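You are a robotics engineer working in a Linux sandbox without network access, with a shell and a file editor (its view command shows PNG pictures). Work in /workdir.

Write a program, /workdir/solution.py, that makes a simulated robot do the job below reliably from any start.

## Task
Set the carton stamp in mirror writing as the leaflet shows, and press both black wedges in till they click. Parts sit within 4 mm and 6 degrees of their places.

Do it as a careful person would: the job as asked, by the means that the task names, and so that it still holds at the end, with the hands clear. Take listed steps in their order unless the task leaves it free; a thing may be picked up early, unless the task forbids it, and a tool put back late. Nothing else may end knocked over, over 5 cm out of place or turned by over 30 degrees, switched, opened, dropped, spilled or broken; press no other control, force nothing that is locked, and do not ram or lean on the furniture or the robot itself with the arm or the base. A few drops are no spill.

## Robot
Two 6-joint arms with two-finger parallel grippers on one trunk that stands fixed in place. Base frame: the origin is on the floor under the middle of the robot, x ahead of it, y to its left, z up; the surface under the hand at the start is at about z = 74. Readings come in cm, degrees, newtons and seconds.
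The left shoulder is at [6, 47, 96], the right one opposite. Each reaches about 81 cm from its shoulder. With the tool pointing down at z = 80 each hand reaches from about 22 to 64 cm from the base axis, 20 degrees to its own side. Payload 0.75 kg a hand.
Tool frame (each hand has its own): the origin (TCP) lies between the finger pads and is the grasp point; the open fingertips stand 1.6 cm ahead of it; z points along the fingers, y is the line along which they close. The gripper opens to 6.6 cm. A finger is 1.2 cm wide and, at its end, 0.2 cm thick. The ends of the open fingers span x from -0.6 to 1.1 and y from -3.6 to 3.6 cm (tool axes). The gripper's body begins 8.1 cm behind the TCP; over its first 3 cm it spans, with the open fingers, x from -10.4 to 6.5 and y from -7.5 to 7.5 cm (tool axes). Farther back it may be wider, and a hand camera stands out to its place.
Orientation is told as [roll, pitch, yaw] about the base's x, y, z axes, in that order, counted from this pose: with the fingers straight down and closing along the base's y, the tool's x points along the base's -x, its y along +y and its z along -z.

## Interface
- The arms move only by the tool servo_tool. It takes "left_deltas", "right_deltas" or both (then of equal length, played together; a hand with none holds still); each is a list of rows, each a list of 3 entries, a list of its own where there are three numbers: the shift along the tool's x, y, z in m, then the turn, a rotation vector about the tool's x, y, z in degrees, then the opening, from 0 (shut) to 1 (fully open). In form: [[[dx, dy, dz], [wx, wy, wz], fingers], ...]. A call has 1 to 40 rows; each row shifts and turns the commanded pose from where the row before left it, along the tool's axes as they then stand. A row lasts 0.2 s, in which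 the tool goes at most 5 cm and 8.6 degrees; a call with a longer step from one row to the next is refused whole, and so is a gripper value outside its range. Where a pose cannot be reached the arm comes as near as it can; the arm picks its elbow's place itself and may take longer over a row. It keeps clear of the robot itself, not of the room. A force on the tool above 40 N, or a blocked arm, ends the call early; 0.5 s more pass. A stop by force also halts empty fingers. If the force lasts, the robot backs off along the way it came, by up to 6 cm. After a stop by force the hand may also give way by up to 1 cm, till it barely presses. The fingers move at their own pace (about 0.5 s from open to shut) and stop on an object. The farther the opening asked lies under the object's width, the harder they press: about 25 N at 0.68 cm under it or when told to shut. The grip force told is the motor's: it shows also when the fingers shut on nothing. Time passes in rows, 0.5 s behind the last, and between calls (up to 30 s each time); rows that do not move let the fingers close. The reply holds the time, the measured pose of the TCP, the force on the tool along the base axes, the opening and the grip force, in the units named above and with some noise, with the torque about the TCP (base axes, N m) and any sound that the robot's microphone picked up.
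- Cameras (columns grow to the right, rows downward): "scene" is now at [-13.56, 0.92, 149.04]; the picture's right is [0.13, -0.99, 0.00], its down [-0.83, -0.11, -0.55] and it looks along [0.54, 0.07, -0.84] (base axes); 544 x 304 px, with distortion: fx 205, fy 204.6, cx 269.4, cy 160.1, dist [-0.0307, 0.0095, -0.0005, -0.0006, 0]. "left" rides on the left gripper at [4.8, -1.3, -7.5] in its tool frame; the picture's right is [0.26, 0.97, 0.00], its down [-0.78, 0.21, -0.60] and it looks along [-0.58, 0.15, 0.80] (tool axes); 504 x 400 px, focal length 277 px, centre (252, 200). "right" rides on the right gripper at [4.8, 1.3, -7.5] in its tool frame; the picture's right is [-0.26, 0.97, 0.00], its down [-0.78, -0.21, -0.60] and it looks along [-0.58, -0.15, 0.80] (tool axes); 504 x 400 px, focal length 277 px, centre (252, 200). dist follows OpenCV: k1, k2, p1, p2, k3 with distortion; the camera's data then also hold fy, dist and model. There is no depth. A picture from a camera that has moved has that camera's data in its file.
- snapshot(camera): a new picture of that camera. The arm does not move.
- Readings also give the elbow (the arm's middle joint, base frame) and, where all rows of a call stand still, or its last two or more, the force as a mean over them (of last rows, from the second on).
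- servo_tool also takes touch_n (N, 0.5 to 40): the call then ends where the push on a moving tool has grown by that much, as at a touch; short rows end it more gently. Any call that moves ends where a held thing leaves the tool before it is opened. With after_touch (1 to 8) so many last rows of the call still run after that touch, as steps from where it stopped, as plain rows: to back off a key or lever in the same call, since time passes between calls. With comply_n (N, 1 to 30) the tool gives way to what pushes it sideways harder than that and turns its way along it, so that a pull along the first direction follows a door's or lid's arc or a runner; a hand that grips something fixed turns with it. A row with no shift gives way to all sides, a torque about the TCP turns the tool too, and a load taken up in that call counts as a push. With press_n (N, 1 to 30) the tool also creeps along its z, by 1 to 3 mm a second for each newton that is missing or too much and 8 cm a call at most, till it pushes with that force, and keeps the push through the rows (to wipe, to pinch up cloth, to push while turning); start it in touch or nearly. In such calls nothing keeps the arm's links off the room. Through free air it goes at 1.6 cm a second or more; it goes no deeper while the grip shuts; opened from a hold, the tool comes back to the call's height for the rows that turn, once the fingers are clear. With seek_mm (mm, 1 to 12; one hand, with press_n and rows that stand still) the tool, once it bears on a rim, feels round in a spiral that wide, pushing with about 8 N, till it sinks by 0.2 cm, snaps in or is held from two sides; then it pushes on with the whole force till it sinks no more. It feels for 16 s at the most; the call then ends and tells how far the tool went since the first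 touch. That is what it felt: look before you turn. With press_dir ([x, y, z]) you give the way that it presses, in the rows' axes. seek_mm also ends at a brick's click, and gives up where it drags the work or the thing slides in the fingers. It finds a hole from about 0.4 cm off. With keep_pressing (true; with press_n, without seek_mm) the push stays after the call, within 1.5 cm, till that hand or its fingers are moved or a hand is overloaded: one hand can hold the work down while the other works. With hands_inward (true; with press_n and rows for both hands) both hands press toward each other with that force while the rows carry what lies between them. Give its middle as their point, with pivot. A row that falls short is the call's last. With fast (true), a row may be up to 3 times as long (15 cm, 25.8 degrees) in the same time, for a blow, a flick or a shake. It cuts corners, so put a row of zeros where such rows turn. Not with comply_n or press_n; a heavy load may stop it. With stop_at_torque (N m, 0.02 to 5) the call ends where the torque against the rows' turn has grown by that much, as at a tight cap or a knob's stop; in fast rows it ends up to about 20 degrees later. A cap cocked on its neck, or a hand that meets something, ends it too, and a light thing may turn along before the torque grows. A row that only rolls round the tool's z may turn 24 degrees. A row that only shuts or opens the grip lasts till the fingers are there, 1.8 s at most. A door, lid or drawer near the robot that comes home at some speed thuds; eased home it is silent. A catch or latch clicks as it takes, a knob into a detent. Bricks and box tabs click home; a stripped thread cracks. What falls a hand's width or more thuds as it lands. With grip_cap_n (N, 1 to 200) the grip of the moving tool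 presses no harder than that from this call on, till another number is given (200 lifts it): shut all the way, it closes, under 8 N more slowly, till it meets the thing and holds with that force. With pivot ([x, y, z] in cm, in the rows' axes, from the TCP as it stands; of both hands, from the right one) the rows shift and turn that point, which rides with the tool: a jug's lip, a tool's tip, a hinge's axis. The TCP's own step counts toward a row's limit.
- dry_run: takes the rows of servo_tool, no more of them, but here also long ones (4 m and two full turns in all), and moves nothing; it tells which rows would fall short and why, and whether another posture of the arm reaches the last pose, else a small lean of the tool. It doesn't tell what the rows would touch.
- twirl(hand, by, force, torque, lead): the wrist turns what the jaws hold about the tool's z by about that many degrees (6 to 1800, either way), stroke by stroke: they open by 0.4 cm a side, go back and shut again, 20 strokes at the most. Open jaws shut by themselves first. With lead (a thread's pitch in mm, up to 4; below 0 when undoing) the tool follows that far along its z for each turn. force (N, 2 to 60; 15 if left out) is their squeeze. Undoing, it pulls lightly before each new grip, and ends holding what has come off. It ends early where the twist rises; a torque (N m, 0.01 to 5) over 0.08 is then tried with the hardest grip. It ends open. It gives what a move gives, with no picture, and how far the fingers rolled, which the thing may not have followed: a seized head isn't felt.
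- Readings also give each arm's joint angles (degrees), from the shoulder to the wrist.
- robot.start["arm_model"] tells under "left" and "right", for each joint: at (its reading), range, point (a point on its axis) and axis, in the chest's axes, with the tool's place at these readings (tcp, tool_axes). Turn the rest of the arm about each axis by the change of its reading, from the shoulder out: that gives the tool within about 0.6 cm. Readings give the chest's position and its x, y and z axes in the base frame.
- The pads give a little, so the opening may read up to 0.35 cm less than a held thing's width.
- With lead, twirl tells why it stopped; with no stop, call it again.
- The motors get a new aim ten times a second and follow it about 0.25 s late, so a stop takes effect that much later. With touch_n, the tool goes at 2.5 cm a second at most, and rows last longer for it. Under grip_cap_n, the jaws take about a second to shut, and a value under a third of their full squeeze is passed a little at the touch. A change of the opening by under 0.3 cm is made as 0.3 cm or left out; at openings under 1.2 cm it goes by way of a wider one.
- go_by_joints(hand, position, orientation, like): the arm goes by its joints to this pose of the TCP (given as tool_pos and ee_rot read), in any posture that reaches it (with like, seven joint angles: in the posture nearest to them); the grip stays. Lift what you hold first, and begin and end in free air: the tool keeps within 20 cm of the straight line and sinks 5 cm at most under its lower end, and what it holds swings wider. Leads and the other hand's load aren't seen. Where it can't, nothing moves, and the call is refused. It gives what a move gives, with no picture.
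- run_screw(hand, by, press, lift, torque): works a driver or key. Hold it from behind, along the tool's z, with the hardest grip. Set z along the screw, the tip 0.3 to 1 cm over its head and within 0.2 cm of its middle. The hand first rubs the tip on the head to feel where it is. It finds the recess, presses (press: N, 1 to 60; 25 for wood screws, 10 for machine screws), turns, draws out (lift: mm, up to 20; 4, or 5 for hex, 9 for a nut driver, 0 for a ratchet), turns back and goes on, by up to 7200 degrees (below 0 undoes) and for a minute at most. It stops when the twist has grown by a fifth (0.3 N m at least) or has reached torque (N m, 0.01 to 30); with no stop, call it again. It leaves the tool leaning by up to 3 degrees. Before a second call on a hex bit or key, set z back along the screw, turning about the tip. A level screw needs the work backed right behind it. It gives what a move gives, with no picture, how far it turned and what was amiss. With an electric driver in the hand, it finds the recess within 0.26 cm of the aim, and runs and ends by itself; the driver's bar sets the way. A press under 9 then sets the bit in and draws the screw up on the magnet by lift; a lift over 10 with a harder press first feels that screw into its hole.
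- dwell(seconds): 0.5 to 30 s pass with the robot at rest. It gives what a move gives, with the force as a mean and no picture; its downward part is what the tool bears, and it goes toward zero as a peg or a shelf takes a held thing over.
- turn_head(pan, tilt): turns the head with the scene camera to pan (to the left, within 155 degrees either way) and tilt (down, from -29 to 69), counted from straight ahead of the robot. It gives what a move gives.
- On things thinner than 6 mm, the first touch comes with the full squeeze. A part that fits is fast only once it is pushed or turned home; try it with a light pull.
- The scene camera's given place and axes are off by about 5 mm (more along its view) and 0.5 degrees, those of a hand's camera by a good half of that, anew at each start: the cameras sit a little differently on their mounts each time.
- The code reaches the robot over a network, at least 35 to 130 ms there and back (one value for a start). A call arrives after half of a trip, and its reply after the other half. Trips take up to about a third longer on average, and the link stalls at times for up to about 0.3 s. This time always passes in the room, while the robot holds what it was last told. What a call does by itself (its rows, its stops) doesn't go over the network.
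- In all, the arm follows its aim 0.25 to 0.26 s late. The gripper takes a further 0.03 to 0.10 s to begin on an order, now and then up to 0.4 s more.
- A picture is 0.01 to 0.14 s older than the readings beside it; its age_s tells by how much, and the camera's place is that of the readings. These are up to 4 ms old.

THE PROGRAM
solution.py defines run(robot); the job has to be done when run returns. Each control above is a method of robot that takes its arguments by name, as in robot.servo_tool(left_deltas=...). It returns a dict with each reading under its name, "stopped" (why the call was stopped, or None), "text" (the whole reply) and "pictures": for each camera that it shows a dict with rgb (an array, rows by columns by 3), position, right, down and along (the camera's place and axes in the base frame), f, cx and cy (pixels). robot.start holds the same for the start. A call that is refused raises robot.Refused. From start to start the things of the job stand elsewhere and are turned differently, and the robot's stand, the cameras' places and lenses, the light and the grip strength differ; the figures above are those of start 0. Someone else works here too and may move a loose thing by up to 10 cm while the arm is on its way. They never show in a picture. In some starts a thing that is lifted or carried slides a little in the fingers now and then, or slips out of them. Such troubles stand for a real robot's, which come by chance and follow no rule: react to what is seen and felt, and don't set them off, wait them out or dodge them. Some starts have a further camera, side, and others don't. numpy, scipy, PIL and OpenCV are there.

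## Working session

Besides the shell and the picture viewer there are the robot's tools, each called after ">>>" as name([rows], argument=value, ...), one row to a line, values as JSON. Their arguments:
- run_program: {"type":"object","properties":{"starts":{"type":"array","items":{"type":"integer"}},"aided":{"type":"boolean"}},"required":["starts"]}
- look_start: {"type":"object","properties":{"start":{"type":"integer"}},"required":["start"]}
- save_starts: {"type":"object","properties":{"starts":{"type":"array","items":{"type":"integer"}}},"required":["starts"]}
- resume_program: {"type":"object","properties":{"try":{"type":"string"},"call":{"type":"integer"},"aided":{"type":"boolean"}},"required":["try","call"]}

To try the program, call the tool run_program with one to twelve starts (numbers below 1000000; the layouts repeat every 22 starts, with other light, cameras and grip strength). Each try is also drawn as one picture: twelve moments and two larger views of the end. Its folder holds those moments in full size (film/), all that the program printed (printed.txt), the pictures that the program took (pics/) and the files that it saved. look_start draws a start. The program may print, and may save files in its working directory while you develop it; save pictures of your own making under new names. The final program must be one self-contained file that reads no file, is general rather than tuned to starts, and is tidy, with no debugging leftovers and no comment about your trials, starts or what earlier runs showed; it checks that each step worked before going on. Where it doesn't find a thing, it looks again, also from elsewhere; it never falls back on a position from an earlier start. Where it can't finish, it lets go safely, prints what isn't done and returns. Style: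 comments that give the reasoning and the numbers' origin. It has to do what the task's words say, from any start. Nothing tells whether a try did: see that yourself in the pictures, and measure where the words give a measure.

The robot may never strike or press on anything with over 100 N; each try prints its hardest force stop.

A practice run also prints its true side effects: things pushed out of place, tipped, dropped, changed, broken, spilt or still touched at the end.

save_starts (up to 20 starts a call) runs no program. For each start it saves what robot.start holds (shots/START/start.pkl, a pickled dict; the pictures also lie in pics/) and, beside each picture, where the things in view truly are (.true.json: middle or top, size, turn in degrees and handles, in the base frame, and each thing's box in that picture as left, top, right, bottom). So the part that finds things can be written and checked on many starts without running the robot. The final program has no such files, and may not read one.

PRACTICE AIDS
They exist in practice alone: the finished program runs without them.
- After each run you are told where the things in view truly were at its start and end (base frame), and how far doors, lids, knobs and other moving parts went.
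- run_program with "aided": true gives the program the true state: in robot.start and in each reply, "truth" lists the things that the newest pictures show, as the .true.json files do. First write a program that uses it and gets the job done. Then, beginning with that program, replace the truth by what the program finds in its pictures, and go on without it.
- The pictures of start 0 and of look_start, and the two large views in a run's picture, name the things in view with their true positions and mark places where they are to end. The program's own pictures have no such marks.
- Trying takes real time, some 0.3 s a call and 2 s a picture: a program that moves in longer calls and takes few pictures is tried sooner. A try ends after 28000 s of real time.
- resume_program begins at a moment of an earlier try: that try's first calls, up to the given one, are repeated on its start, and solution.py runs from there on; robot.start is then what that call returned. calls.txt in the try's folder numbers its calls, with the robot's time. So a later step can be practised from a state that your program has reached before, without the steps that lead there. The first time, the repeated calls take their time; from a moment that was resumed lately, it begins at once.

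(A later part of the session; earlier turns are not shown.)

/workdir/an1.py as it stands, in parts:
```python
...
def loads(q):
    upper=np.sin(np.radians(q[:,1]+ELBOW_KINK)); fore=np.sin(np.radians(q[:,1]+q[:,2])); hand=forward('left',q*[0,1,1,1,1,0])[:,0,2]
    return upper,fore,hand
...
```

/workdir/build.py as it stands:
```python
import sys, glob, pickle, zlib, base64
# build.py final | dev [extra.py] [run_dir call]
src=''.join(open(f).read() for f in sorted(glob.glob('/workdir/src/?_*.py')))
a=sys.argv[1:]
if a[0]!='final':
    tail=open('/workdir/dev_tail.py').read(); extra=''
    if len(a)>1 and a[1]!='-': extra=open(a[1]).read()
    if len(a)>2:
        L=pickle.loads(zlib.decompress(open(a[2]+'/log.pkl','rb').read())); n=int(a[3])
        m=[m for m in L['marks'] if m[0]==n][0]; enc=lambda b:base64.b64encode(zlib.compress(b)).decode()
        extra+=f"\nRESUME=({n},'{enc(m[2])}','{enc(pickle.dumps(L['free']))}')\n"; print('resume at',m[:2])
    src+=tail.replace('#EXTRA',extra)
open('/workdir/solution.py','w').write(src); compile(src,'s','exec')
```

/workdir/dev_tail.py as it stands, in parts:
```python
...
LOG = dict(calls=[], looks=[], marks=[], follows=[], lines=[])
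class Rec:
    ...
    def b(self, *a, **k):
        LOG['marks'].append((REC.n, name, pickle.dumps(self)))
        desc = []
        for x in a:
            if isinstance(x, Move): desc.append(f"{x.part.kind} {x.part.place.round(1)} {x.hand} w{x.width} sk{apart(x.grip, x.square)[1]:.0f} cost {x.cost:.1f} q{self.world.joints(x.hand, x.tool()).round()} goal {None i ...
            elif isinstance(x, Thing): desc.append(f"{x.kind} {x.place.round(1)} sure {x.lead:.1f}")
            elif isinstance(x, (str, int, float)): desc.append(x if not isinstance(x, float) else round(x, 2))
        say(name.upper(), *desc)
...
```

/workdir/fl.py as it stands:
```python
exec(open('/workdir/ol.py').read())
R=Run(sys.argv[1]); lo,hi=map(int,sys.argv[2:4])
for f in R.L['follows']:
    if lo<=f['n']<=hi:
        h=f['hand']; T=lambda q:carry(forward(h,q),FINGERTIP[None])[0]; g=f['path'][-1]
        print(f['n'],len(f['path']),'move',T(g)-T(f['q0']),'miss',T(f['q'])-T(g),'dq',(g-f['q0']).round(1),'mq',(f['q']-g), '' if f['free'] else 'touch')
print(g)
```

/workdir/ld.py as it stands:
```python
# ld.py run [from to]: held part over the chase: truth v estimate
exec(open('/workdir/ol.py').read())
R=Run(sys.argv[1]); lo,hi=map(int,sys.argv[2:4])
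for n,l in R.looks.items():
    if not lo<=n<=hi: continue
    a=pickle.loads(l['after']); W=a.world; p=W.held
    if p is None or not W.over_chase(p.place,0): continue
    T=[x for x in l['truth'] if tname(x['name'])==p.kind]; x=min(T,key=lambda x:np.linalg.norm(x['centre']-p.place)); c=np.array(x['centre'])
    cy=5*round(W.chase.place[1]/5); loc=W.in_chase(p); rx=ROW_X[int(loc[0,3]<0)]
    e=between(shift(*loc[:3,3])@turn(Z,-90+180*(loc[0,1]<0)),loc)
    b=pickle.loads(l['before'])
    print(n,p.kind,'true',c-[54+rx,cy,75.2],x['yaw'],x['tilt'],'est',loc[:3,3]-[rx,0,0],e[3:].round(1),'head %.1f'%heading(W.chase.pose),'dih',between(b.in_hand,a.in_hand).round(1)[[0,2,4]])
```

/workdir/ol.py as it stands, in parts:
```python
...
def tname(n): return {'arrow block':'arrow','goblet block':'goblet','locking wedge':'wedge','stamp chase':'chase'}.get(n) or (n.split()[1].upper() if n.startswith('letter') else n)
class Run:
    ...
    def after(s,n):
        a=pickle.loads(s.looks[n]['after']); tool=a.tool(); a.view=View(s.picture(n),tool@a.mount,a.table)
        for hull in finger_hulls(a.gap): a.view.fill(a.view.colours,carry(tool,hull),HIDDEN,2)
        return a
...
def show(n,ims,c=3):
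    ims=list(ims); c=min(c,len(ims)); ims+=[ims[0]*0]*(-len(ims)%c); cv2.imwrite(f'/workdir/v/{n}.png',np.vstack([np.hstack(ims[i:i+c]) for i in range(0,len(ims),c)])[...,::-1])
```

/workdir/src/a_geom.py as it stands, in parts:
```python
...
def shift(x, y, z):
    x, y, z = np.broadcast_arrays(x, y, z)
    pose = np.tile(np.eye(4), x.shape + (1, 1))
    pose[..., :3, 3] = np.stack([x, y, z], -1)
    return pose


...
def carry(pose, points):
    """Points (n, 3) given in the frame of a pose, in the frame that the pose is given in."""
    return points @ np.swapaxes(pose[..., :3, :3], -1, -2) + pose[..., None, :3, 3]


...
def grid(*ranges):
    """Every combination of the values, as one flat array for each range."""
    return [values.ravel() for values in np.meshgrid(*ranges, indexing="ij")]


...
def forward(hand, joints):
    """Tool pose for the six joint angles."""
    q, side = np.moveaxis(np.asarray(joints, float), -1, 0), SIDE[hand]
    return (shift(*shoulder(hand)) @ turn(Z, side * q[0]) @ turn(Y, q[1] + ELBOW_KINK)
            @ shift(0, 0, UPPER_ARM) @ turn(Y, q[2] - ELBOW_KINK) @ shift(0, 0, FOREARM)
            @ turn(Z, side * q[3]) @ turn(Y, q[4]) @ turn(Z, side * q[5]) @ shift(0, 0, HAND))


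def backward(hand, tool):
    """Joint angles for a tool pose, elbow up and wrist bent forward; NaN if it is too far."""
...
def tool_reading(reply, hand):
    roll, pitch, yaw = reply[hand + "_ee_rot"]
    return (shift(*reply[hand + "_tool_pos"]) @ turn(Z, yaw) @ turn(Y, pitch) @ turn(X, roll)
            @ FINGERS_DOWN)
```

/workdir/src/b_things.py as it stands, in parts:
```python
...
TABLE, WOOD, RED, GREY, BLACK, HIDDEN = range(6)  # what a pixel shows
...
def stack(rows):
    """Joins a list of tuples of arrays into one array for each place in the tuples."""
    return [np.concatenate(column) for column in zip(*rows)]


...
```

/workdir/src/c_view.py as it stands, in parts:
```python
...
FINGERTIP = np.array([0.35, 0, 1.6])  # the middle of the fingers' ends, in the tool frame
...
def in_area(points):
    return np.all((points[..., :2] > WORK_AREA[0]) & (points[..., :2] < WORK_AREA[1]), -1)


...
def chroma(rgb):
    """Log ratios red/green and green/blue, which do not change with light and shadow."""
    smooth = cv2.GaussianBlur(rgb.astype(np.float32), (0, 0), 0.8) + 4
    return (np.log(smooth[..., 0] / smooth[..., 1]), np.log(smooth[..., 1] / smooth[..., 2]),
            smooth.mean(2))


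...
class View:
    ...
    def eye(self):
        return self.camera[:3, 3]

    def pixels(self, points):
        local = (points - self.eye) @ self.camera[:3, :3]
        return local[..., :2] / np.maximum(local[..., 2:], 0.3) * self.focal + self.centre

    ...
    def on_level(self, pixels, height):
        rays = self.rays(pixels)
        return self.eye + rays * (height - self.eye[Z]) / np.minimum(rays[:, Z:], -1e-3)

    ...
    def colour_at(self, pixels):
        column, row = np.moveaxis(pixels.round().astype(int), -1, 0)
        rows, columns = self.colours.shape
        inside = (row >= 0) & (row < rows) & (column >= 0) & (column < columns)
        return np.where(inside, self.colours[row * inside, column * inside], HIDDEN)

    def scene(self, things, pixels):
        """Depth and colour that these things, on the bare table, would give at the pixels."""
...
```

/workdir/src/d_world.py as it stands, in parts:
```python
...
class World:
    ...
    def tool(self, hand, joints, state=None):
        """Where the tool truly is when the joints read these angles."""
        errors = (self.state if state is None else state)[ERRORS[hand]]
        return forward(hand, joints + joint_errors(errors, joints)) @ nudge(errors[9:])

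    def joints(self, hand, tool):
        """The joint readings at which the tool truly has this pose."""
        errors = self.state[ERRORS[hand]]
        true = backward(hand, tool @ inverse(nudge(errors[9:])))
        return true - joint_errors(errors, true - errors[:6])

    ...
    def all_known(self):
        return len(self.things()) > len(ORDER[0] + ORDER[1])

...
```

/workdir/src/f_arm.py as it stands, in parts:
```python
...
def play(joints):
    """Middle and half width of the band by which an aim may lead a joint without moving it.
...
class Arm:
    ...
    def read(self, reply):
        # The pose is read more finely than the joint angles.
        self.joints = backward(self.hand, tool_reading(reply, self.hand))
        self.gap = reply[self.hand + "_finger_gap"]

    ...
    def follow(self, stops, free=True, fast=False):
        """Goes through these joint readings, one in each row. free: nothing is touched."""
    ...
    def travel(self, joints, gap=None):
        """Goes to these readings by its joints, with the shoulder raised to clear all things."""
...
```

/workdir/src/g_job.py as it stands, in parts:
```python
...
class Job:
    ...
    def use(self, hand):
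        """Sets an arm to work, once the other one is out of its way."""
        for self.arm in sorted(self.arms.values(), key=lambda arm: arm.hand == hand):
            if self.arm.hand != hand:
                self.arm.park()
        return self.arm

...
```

View /workdir/v/a.png

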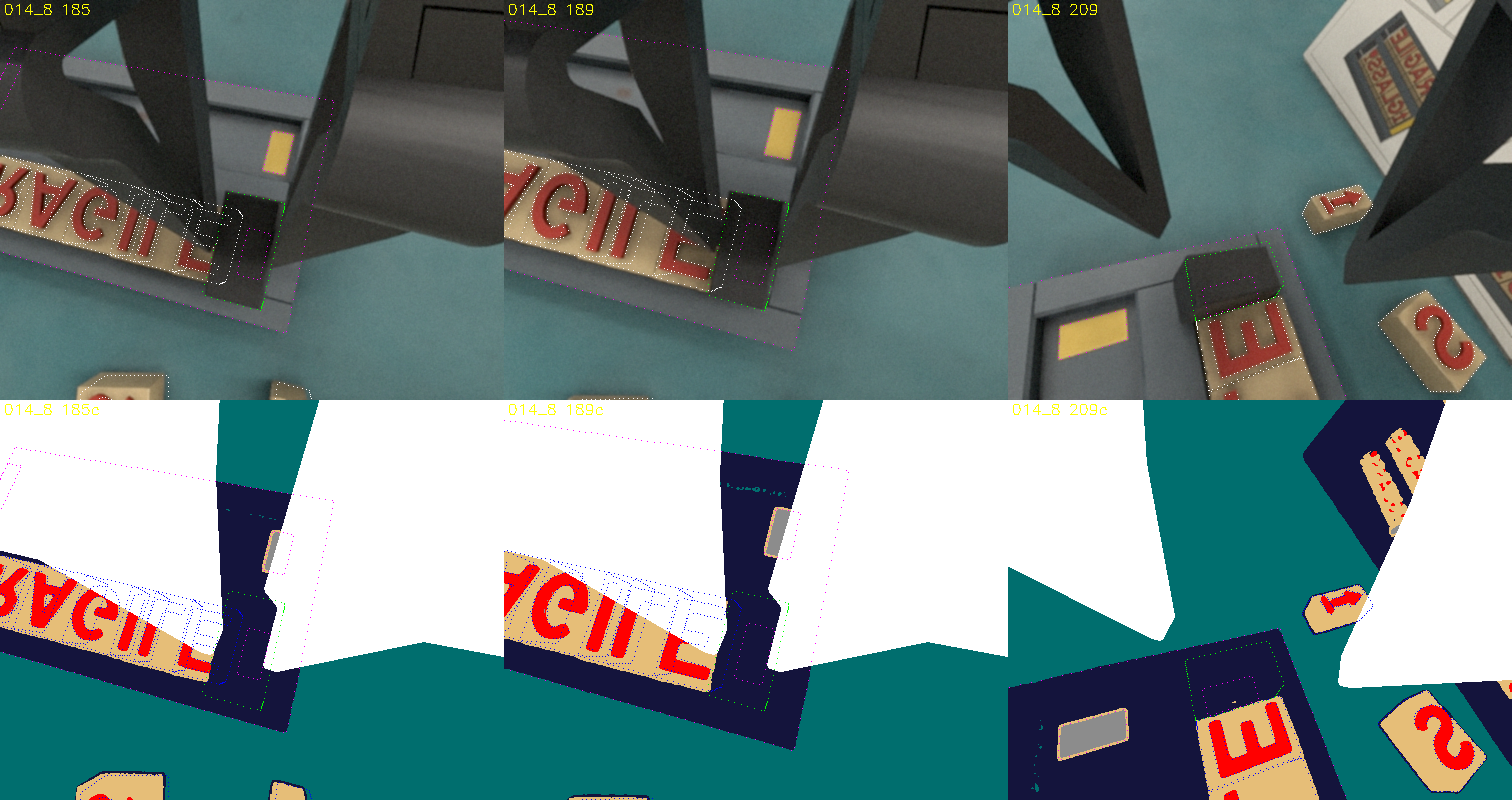

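```bash
cd /workdir; python fl.py runs/014_start8 176 186; python ld.py runs/014_start8 180 184; python - <<'E'
exec(open('/workdir/ol.py').read())
R=Run('runs/014_start8')
for n in range(179,186):
    c=R.calls[n]; d=c[3]
    if c[1]!='snapshot': print(n,c[2]['left_deltas'],d['t'],carry(tool_reading(d,'left'),FINGERTIP[None])[0],d['left_wrist_force'],d['left_finger_gap'],d['left_gripper_force'],[(x['centre'],x['tilt']) for x in d.get('truth',[]) or [] if 'wedge' in x['name'] ])
f=[f for f in R.L['follows'] if f['n']==182][0]; print(f['path'].round(1)); print(carry(forward('left',f['path']),FINGERTIP[None])[:,0])
# in-hand drift of held parts, all runs: truth tilt at the first look over the chase
for name in sorted(glob.glob('runs/014*')):
    R=Run(name); out=[]; prev=None
    for n,l in R.looks.items():
        a=pickle.loads(l['before']); W=a.world; p=W.held
        if p is None: continue
        P=a.tool()@a.in_hand
        T=[x for x in l['truth'] if tname(x['name'])==p.kind]
        if not T: continue
        x=min(T,key=lambda x:np.linalg.norm(x['centre']-P[:3,3])); tilt=np.degrees(np.arccos(P[2,2]))
        if abs(tilt-x['tilt'])>4: out.append(f"{n}:{p.kind} {tilt:.0f}/{x['tilt']}")
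    print(name,*out)
E
```

```text
176 12 move [ -5.6  -54.65  14.44] miss [ 0.   -0.11 -0.19] dq [-42.9 -69.8  57.  -74.2  23.5 100.1] mq [-0.4   0.27  0.15  0.21 -0.22 -0.28] 
177 9 move [  5.36 -34.81 -14.29] miss [ 0.17 -0.02  0.25] dq [ 34.1  63.5 -58.8  24.7  13.5  45.5] mq [-0.06 -0.21 -0.23 -0.14  0.09 -0.08] 
179 6 move [-1.94  0.82 -4.49] miss [ 0.16  0.03 -0.09] dq [ 0.4  0.3  9.2  1.5 -9.4 -1.8] mq [-0.11  0.2  -0.26 -0.11 -0.02  0.04] 
181 3 move [-0.01 -0.    3.01] miss [0.08 0.01 0.04] dq [ 0.  -3.3 -0.  -0.3  3.   1.5] mq [ 0.04  0.04 -0.25 -0.27  0.14 -0.08] 
182 12 move [21.63  2.91  1.76] miss [ 0.13 -0.05 -0.09] dq [   0.2   -1.    -1.5  -53.7  -36.1 -169. ] mq [-0.    0.33 -0.43 -0.11  0.09  0.1 ] 
184 2 move [ 0.04 -0.15  1.74] miss [-0.    0.17 -0.09] dq [-0.7  1.  -7.4  7.5  9.5 -7.9] mq [-0.2   0.03  0.01  0.36  0.18 -0.31] 
186 2 move [ 0.   -0.22 -1.05] miss [-0.12  0.14 -0.19] dq [ 0.3  0.9  0.7 -1.3 -1.8  1.6] mq [ 0.    0.07  0.15 -0.05  0.25  0.2 ] 
[  39.02   46.19   66.82  -21.79   49.13 -131.24]
183 wedge true [-0.17  8.9   3.8 ] 90.0 8 est [0.15 8.91 3.37] [ 5.1 -1.1 -0.4] head 0.1 dih [ 0.  -1.4 -1.1]
179 9 376.9 [35.28 10.78 76.03] [0.1, -0.1, -1.9] 4.18 0.0 []
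180 1 377.9 [35.29 10.78 76.04] [1.2, -1.5, 0.4] 2.07 25.4 []
181 6 379.8 [35.36 10.79 79.09] [-2.9, 2.4, -0.8] 2.04 24.6 []
182 30 386.5 [57.12 13.65 80.77] [7.9, -8.0, -2.2] 2.04 25.0 []
184 5 388.5 [57.14 13.75 82.44] [-3.7, 3.9, -1.6] 2.04 24.7 []
[[  39.7   37.1   73.8  -13.3   51.7  -76.6]
 [  39.7   37.    73.7  -16.9   49.3  -88. ]
 [  39.7   37.    73.6  -20.5   46.9  -99.3]
 [  39.7   36.9   73.5  -24.1   44.5 -110.5]
 [  39.7   36.9   73.5  -26.    43.2 -116.6]
 [  39.7   36.8   73.4  -27.2   42.4 -120.4]
 [  39.8   36.8   73.4  -28.5   41.5 -124.3]
 [  39.8   37.8   73.4  -28.5   41.5 -124.3]
 [  39.8   39.6   73.4  -28.5   41.5 -124.3]
 [  39.8   41.5   73.4  -28.5   41.5 -124.3]
 [  39.8   43.4   73.4  -28.5   41.5 -124.3]
 [  39.8   44.3   73.4  -28.5   41.5 -124.3]]
[[52.92 13.57 85.47]
 [54.3  13.52 86.17]
 [55.59 13.38 86.95]
 [56.78 13.15 87.78]
 [57.39 13.   88.26]
 [57.76 12.89 88.56]
 [58.12 12.77 88.88]
 [58.02 12.85 87.85]
 [57.79 13.04 85.84]
 [57.51 13.27 83.84]
 [57.18 13.54 81.86]
 [56.99 13.7  80.85]]
runs/014_start1 277:E 0/5 380:arrow 0/14 396:arrow 0/12 402:arrow 0/11 420:arrow 0/7 591:goblet 0/9
runs/014_start10
runs/014_start15
runs/014_start17
runs/014_start8 183:wedge 0/8 185:wedge 0/13 189:wedge 0/13
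runs/014_start9 344:L 1/5
```

```bash
cd /workdir; cat > ih.py <<'E'
exec(open('/workdir/ol.py').read())
for name in sorted(glob.glob('runs/'+sys.argv[1]+'*')):
    R=Run(name); out=[]; prev=None; last=None
    for n,l in R.looks.items():
        a=pickle.loads(l['before']); b=pickle.loads(l['after']); p=a.world.held
        if p is None: prev=None; continue
        if prev is None: prev=a.in_hand; last=(0,0)
        P=b.tool()@prev
        T=[x for x in l['truth'] if tname(x['name'])==p.kind]
        if not T: continue
        x=min(T,key=lambda x:np.linalg.norm(x['centre']-P[:3,3])); tilt=np.degrees(np.arccos(min(1,P[2,2]))); dz=x['centre'][2]-P[2,3]
        Q=b.world.held.pose
        if abs(x['tilt']-tilt-last[0])>3.5 or abs(dz-last[1])>.3:
            out.append(f"{n}:{p.kind[:2]} tilt{x['tilt']-tilt:.0f} dz{dz:.1f} (est {np.degrees(np.arccos(min(1,Q[2,2])))-tilt:.0f} {Q[2,3]-P[2,3]:.1f});"); last=(x['tilt']-tilt,dz)
    print(name[5:],*out)
E
python ih.py 01[34]; python lg.py 014_start1 383 421 | cut -c1-900
```

```text
013_start0
014_start1 71:F tilt-4 dz0.0 (est -6 0.0); 101:R tilt-4 dz0.1 (est -6 0.0); 157:G tilt-4 dz0.1 (est -6 0.1); 206:I tilt-0 dz-0.4 (est 1 -0.5); 256:E tilt4 dz-0.4 (est 3 -0.3); 280:E tilt-7 dz-0.1 (est -7 -0.1); 380:ar tilt13 dz-0.1 (est 12 -0.1); 396:ar tilt12 dz-0.0 (est 10 0.0); 399:ar tilt-8 dz-0.0 (est -9 0.0); 402:ar tilt2 dz0.1 (est 3 0.2); 407:ar tilt-21 dz0.1 (est -21 0.1); 420:ar tilt6 dz0.0 (est 5 0.1); 423:ar tilt-4 dz0.0 (est -4 0.1); 485:A tilt-1 dz-0.4 (est 0 -0.0); 542:S tilt-0 dz0.3 (est 0 0.2); 555:S tilt4 dz0.3 (est 3 0.3); 558:S tilt-2 dz0.3 (est -3 0.3); 591:go tilt9 dz0.3 (est 10 0.3); 594:go tilt-9 dz0.3 (est -10 0.3);
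014_start10
014_start15 244:A tilt1 dz-0.4 (est 0 -0.4); 247:A tilt-3 dz-0.4 (est -1 -0.4); 490:E tilt2 dz-0.4 (est 1 -0.3);
014_start17
014_start8 48:R tilt1 dz-0.4 (est 1 -0.4); 172:we tilt1 dz-0.8 (est 0 0.0); 183:we tilt8 dz-1.0 (est 5 -1.4);
014_start9 34:R tilt-0 dz-2.0 (est 0 -0.1);
383 PICK arrow [40. 0. 75.2] left w1.8 sk0 cost 0.2 q[ 45. 46. 82. 42. 34. 106.] goal None / 386 look l L ar / 388 grip 1.68 / 389 LOAD 1 / 391 look l ar A G I L L / 394 trim 2 [ 0.05 0. -0.05] / 396 look l ar L / 399 look l ar L / 402 look l ar L / 403 UPSET the part does not go into the channel / 403 RECOVER / 404 grip 1.68 / 405 PUT_ASIDE / 405 SET_DOWN / 407 look l ar S L / 410 PICK arrow [34. 5. 75.2] left w1.8 sk0 cost 0.8 q[ 60. 65. 41. -8. 95. -28.] goal None / 412 look l L ar / 414 grip 1.68 / 415 LOAD 1 / 417 look l ar G L / 420 look l ar L
```

```bash
cd /workdir; cat > exp3.py <<'E'
def dev_main(job):
    arm = job.use('left'); rng = np.random.default_rng(0); LOG['sent'] = []
    f = Arm.send
    def send(self, aims, fast=False):
        r = f(self, aims, fast); LOG['sent'].append((np.array(aims), self.joints.copy(), LOG.get('v'))); return r
    q0 = np.array([48., 52, 45, -35, 47, -120]); arm.travel(q0); arm.follow(q0[None] + 1); arm.follow(q0[None]); T0 = forward('left', q0)
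    LOG['aim0'] = arm.aim.copy(); Arm.send = send
    for k in range(150):
        v = LOG['v'] = k % 5
        g = backward('left', shift(*rng.uniform(-0.5, 0.5, 3)) @ T0)
        sense = np.clip((g - arm.joints) / 0.04, -1, 1); middle, half = play(g); last = g + middle + half * sense
        tw = np.array([0, 0, 0, 0, 0, 1.0]) * (1 if sense[5] >= 0 else -1)
        rows = [[last], [last, last - 1.3 * tw, last], [last, last - 1.3 * tw, last, last - 1.3 * tw, last], [last, last - 3 * tw, last], [last, last, last]][v]
        arm.send(rows + [g + middle]); LOG['sent'][-1] += (g, sense)
E
python build.py dev exp3.py
```

```text
(no output)
```

>>> run_program(starts=[15], aided=true)

```text
start 15: the program ran to its end; ended at 218 s after 154 calls; force stops 0; side effects: none; picture: runs/015_start15/film.png
truly, at the start (base frame, cm): letter f block middle [54.1, 27.7, 75.2], turned 30.0 degrees; letter r block middle [38.7, 9.9, 75.2], turned 179.0 degrees; letter a block middle [64.0, -38.4, 75.2], turned -162.0 degrees; letter g block middle [42.0, -29.8, 75.2], turned 0.0 degrees; letter i block middle [67.1, 7.5, 75.2], turned 72.0 degrees; letter l block middle [40.9, 1.8, 75.2], turned -1.0 degrees; letter e block middle [32.8, -38.4, 75.2], turned -80.0 degrees; arrow block middle [46.0, 12.1, 75.2], turned 80.0 degrees; letter g block middle [38.6, -16.8, 75.2], turned -120.0 degrees; letter l block middle [53.7, 18.3, 75.2], turned 93.0 degrees; letter a block middle [51.1, -45.4, 75.2], turned -45.0 degrees; letter s block middle [68.4, -10.5, 75.2], turned -135.0 degrees; letter s block middle [44.2, -23.5, 75.2], turned -78.0 degrees; goblet block middle [67.8, -17.9, 75.2], turned -36.0 degrees; locking wedge middle [59.8, -24.6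, 75.1], turned -50.0 degrees; locking wedge middle [32.1, -2.7, 75.1], turned 83.0 degrees
truly, at the end (base frame, cm): letter f block middle [54.1, 27.7, 75.2], turned 30.0 degrees; letter r block middle [38.7, 9.9, 75.2], turned 179.0 degrees; letter a block middle [64.0, -38.4, 75.2], turned -162.0 degrees; letter g block middle [42.0, -29.8, 75.2], turned 0.0 degrees; letter i block middle [67.1, 7.5, 75.2], turned 72.0 degrees; letter l block middle [40.9, 1.8, 75.2], turned -1.0 degrees; letter e block middle [32.8, -38.4, 75.2], turned -80.0 degrees; arrow block middle [46.0, 12.1, 75.2], turned 80.0 degrees; letter g block middle [38.6, -16.8, 75.2], turned -120.0 degrees; letter l block middle [53.7, 18.3, 75.2], turned 93.0 degrees; letter a block middle [51.1, -45.4, 75.2], turned -45.0 degrees; letter s block middle [68.4, -10.5, 75.2], turned -135.0 degrees; letter s block middle [44.2, -23.5, 75.2], turned -78.0 degrees; goblet block middle [67.8, -17.9, 75.2], turned -36.0 degrees; locking wedge middle [59.8, -24.6, 75.1], turned -50.0 degrees; locking wedge middle [32.1, -2.7, 75.1], turned 83.0 degrees
calls 154 looks 0 t 217.7 cpu 1 MB 98
```

```bash
cd /workdir; cat > an10.py <<'E'
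exec(open('/workdir/ol.py').read())
R=Run('015'); S=R.L['sent']
g=np.array([s[3] for s in S]); q=np.array([s[1] for s in S]); v=np.array([s[2] for s in S]); se=np.array([s[4] for s in S]); m=q-g; q0=np.vstack([q[:1],q[:-1]])
print('mean',m.mean(0))
tip=lambda q:carry(forward('left',q),FINGERTIP[None])[:,0]
for k in range(5): print(k,(m-m.mean(0))[v==k].std(0),(tip(q)-tip(g+m.mean(0)))[v==k].std(0))
A=np.c_[np.ones(len(g)),se[:,[1,2,4]],(g-q0)[:,[1,2]]]
for j in range(6):
    c=np.linalg.lstsq(A,m[:,j],rcond=None)[0]; print(j,c,(m[:,j]-A@c).std().round(2))
# model: damped IK with tolerance, then backlash
def jac(a):
    T=forward('left',a); P=forward('left',a+0.01*np.eye(6))
    return T,np.array([np.r_[(p[:3,3]-T[:3,3])/100,Rotation.from_matrix(p[:3,:3]@T[:3,:3].T).as_rotvec()] for p in P]).T/np.radians(.01)
J=jac(g.mean(0))[1]
def sim(lam,w,tp,tr,its,sub=2,ks=np.ones(6)):
    W=np.diag([1,1,1,w,w,w]); G=np.linalg.solve((W@J).T@(W@J)+lam**2*np.eye(6),(W@J).T@W)
    off=m.mean(0); cmd=R.L['aim0'].copy(); a=cmd.copy(); x=q[0].copy(); out=[]; mid,half=play(g.mean(0)); half=half*ks
    for s in S:
        for row in list(s[0])+[s[0][-1]]*0:
            for t in range(1,sub+1):
                c=cmd+(row-cmd)*t/sub
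                for i in range(its):
                    e=J@np.radians(c-a)
                    if np.linalg.norm(e[:3])<tp and np.linalg.norm(e[3:])<np.radians(tr): break
                    a=a+np.degrees(G@e)
                x=np.clip(x,a+off-mid-half,a+off-mid+half)
            cmd=row
        out.append(x.copy())
    return np.array(out)
best=[]
for lam in (0.001,0.02,0.05,0.1):
  for w in (0.1,0.3,1):
    for tp in (0.0005,0.001,0.002):
      for tr in (0.3,0.6,1.2):
        r=(q-sim(lam,w,tp,tr,20))[2:]; best.append((r[:,2].std(),lam,w,tp,tr,r.std(0)))
for b in sorted(best,key=lambda b:b[0])[:6]: print(b)
E
python an10.py
```

```text
mean [ 0.02 -0.09  0.24 -0.05 -0.05  0.11]
0 [0.12 0.68 0.63 0.23 0.35 0.28] [0.12 0.11 0.65]
1 [0.06 0.24 0.4  0.22 0.21 0.27] [0.08 0.06 0.17]
2 [0.07 0.21 0.46 0.26 0.29 0.28] [0.08 0.07 0.19]
3 [0.06 0.24 0.42 0.22 0.25 0.26] [0.07 0.06 0.16]
4 [0.1  0.37 0.61 0.27 0.3  0.33] [0.09 0.11 0.2 ]
0 [ 0.02 -0.01 -0.01 -0.01 -0.   -0.01] 0.08
1 [-0.07  0.07  0.03  0.03 -0.04  0.04] 0.37
2 [ 0.24 -0.06  0.03  0.01 -0.09 -0.07] 0.51
3 [-0.03  0.08  0.1   0.09  0.06  0.02] 0.22
4 [-0.04  0.05  0.04  0.06  0.07  0.03] 0.28
5 [ 0.1  -0.1  -0.11 -0.06 -0.1  -0.04] 0.27
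(np.float64(0.5199320480530735), 0.05, 0.3, 0.0005, 0.3, array([0.09, 0.36, 0.52, 0.25, 0.29, 0.3 ]))
(np.float64(0.5199320480530735), 0.05, 0.3, 0.0005, 0.6, array([0.09, 0.36, 0.52, 0.25, 0.29, 0.3 ]))
(np.float64(0.5206442081575536), 0.05, 1, 0.0005, 0.3, array([0.09, 0.37, 0.52, 0.24, 0.28, 0.3 ]))
(np.float64(0.5206442081575536), 0.05, 1, 0.0005, 0.6, array([0.09, 0.37, 0.52, 0.24, 0.28, 0.3 ]))
(np.float64(0.5211003356844606), 0.05, 1, 0.0005, 1.2, array([0.09, 0.37, 0.52, 0.24, 0.28, 0.3 ]))
(np.float64(0.5215978695894258), 0.05, 0.3, 0.0005, 1.2, array([0.09, 0.37, 0.52, 0.25, 0.29, 0.3 ]))
```

```bash
cd /workdir; cat > an10.py <<'E'
exec(open('/workdir/ol.py').read())
R=Run('015'); S=R.L['sent']
g=np.array([s[3] for s in S]); q=np.array([s[1] for s in S]); v=np.array([s[2] for s in S]); se=np.array([s[4] for s in S])
C=[c[3] for c in R.L['calls']][-150:]; print(C[0]['left_joint angles'],q[0],C[0]['left_tool_pos'],C[0]['left_ee_rot'])
d=np.array([c['left_joint angles'] for c in C]); 
print('right arm (still): pos',np.std([c['right_tool_pos'] for c in C],0).round(3),'rot',np.std([c['right_ee_rot'] for c in C],0).round(3),'joints',np.std([c['right_joint angles'] for c in C],0).round(3))
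d=d[:,[0,1,3,4,5,6]]; print('direct - ik',(d-q).mean(0),(d-q).std(0))
m=d-g
for k in range(5): print(k,(m-m.mean(0))[v==k].std(0))
E
python an10.py
```

```text
[47.9, 52.4, 0.0, 44.1, -34.9, 47.2, -119.9] [  47.94   52.22   44.32  -34.95   47.13 -119.84] [58.67, 1.15, 92.75] [10.5, 46.7, -179.0]
right arm (still): pos [0.02 0.   0.01] rot [0.03 0.02 0.01] joints [0.05 0.03 0.   0.   0.   0.04 0.05]
direct - ik [-0.    0.1  -0.11 -0.05 -0.01 -0.01] [0.03 0.05 0.1  0.07 0.08 0.06]
0 [0.11 0.69 0.61 0.22 0.34 0.27]
1 [0.07 0.24 0.38 0.2  0.21 0.26]
2 [0.06 0.2  0.43 0.26 0.28 0.29]
3 [0.07 0.24 0.44 0.21 0.26 0.25]
4 [0.11 0.37 0.62 0.26 0.31 0.32]
```

```bash
cd /workdir; cat > an11.py <<'E'
exec(open('/workdir/ol.py').read())
from scipy.ndimage import binary_erosion
rng=np.random.default_rng(0); ims=[]
for name in sorted(glob.glob('runs/01[34]*')):
    R=Run(name); Wd=[];Tb=[];Ch=[]
    for n in R.looks:
        a=pickle.loads(R.looks[n]['before']); b=pickle.loads(R.looks[n]['after']); W=b.world
        if not W.all_known() and not a.world.all_known(): continue
        things=W.things(); things+=[p for p in a.world.loose if p.kind=='wedge' and not W.all_known()]
        eye=(b.tool()@b.mount)[:3,3]; near=[p for p in things if p.kind=='wedge' and np.linalg.norm(p.place-eye)<25]
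        if not near and rng.random()>.15: continue
        b=R.after(n); v=b.view; warm,yellow,bright=chroma(v.rgb); warm=warm-b.table[0]; yellow=yellow-b.table[1]
        teal=warm<0.2; level=np.median(bright[teal]) if teal.mean()>.05 else b.table[2]
        px=np.stack(grid(np.arange(0,504,3),np.arange(0,400,3)),1).astype(float); d,c=v.scene(things,px); c=c.reshape(168,134); hid=(v.colour_at(px)==HIDDEN).reshape(c.shape)
        P=v.on_level(px,74); ar=(in_area(P)&(P[:,0]<70)&(P[:,0]>22)).reshape(c.shape); F=np.stack([warm,np.log(bright/level),yellow],-1)[::3,::3].transpose(1,0,2)
        for L,m in ((Wd,c==BLACK),(Tb,(c==TABLE)&ar),(Ch,c==GREY)): L.append(F[binary_erosion(m&~hid,iterations=2)])
    im=np.zeros((260,400,3),np.float32)
    for k,L in enumerate((Wd,Tb,Ch)):
        if not L: continue
        F=np.concatenate(L); H=np.histogram2d(F[:,1],F[:,0],[260//2,400//2],[[-2.2,.8],[-.3,.7]])[0][::-1]; im[...,k]=cv2.resize(np.log1p(H)/np.log1p(H.max()+1),(400,260),interpolation=0)**.7
    im=(im*255).astype('u1')
    for w in (0,.2,.4): im[:,int((w+.3)*400)]=90
    for l in (0,-.5,-1,-1.5): im[int((.8-l)/3*260)]=90
    cv2.putText(im,name[5:],(3,14),0,.5,(255,255,0)); ims.append(im)
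show('a',ims,4)
E
python an11.py
```

```text
(no output)
```

View /workdir/v/a.png

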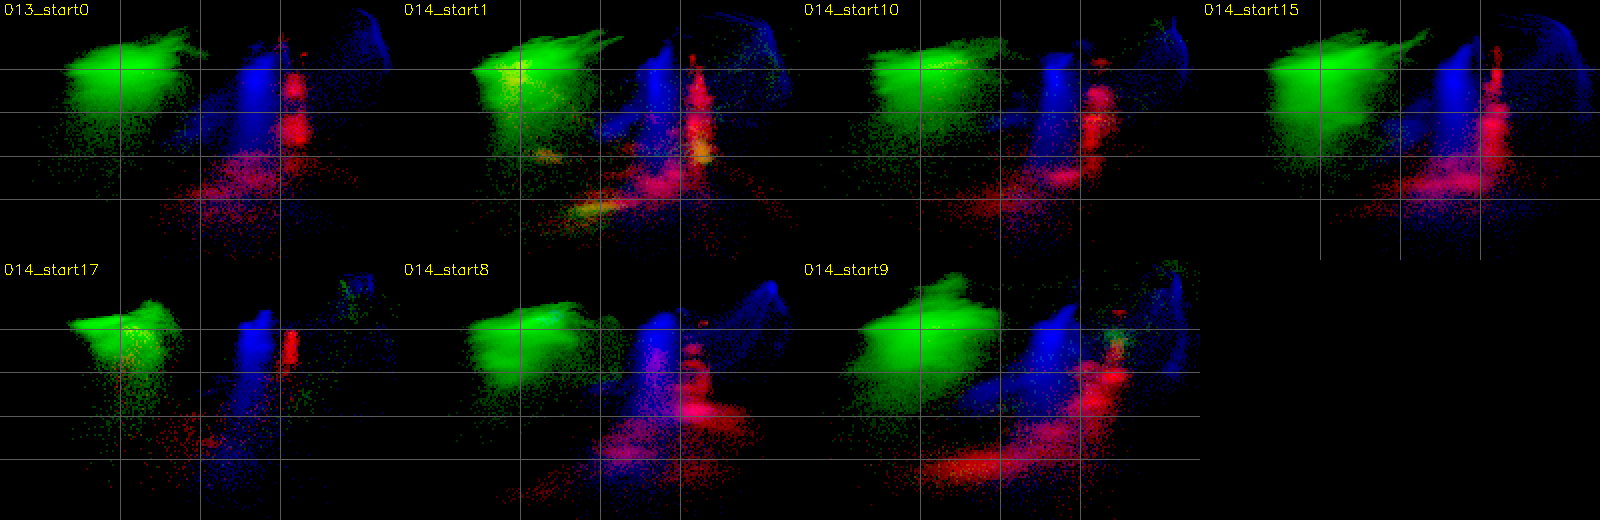

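```bash
cd /workdir; cat > an12.py <<'E'
exec(open('/workdir/ol.py').read())
ims=[]
for name in ['runs/013_start0','runs/014_start8','runs/014_start10','runs/014_start9']:
    R=Run(name); x,y=np.meshgrid(np.arange(105,55,-.25),np.arange(80,-80,-.25),indexing='ij'); P=np.stack([x,y,0*x+74],-1); T=np.zeros(x.shape); N=T.copy()
    for n in list(R.looks)[3:]:
        v=R.after(n).view; c=v.colour_at(v.pixels(P)); ok=(c!=HIDDEN)&((P-v.eye)@v.camera[:3,2]>3)
        T+=ok&(c==TABLE); N+=ok
    im=np.stack([(N>0)*200*(T<1),255*T/(N+1e-9),(N==0)*90],-1).astype('u1')
    for yy in range(-70,71,10): im[:,int((80-yy)*4)]=130 if yy else 255
    for xx in range(60,101,10): im[int((105-xx)*4)]=130
    cv2.putText(im,name[5:],(3,14),0,.5,(255,255,0)); ims.append(im)
show('a',ims,2)
E
python an12.py
```

```text
(no output)
```

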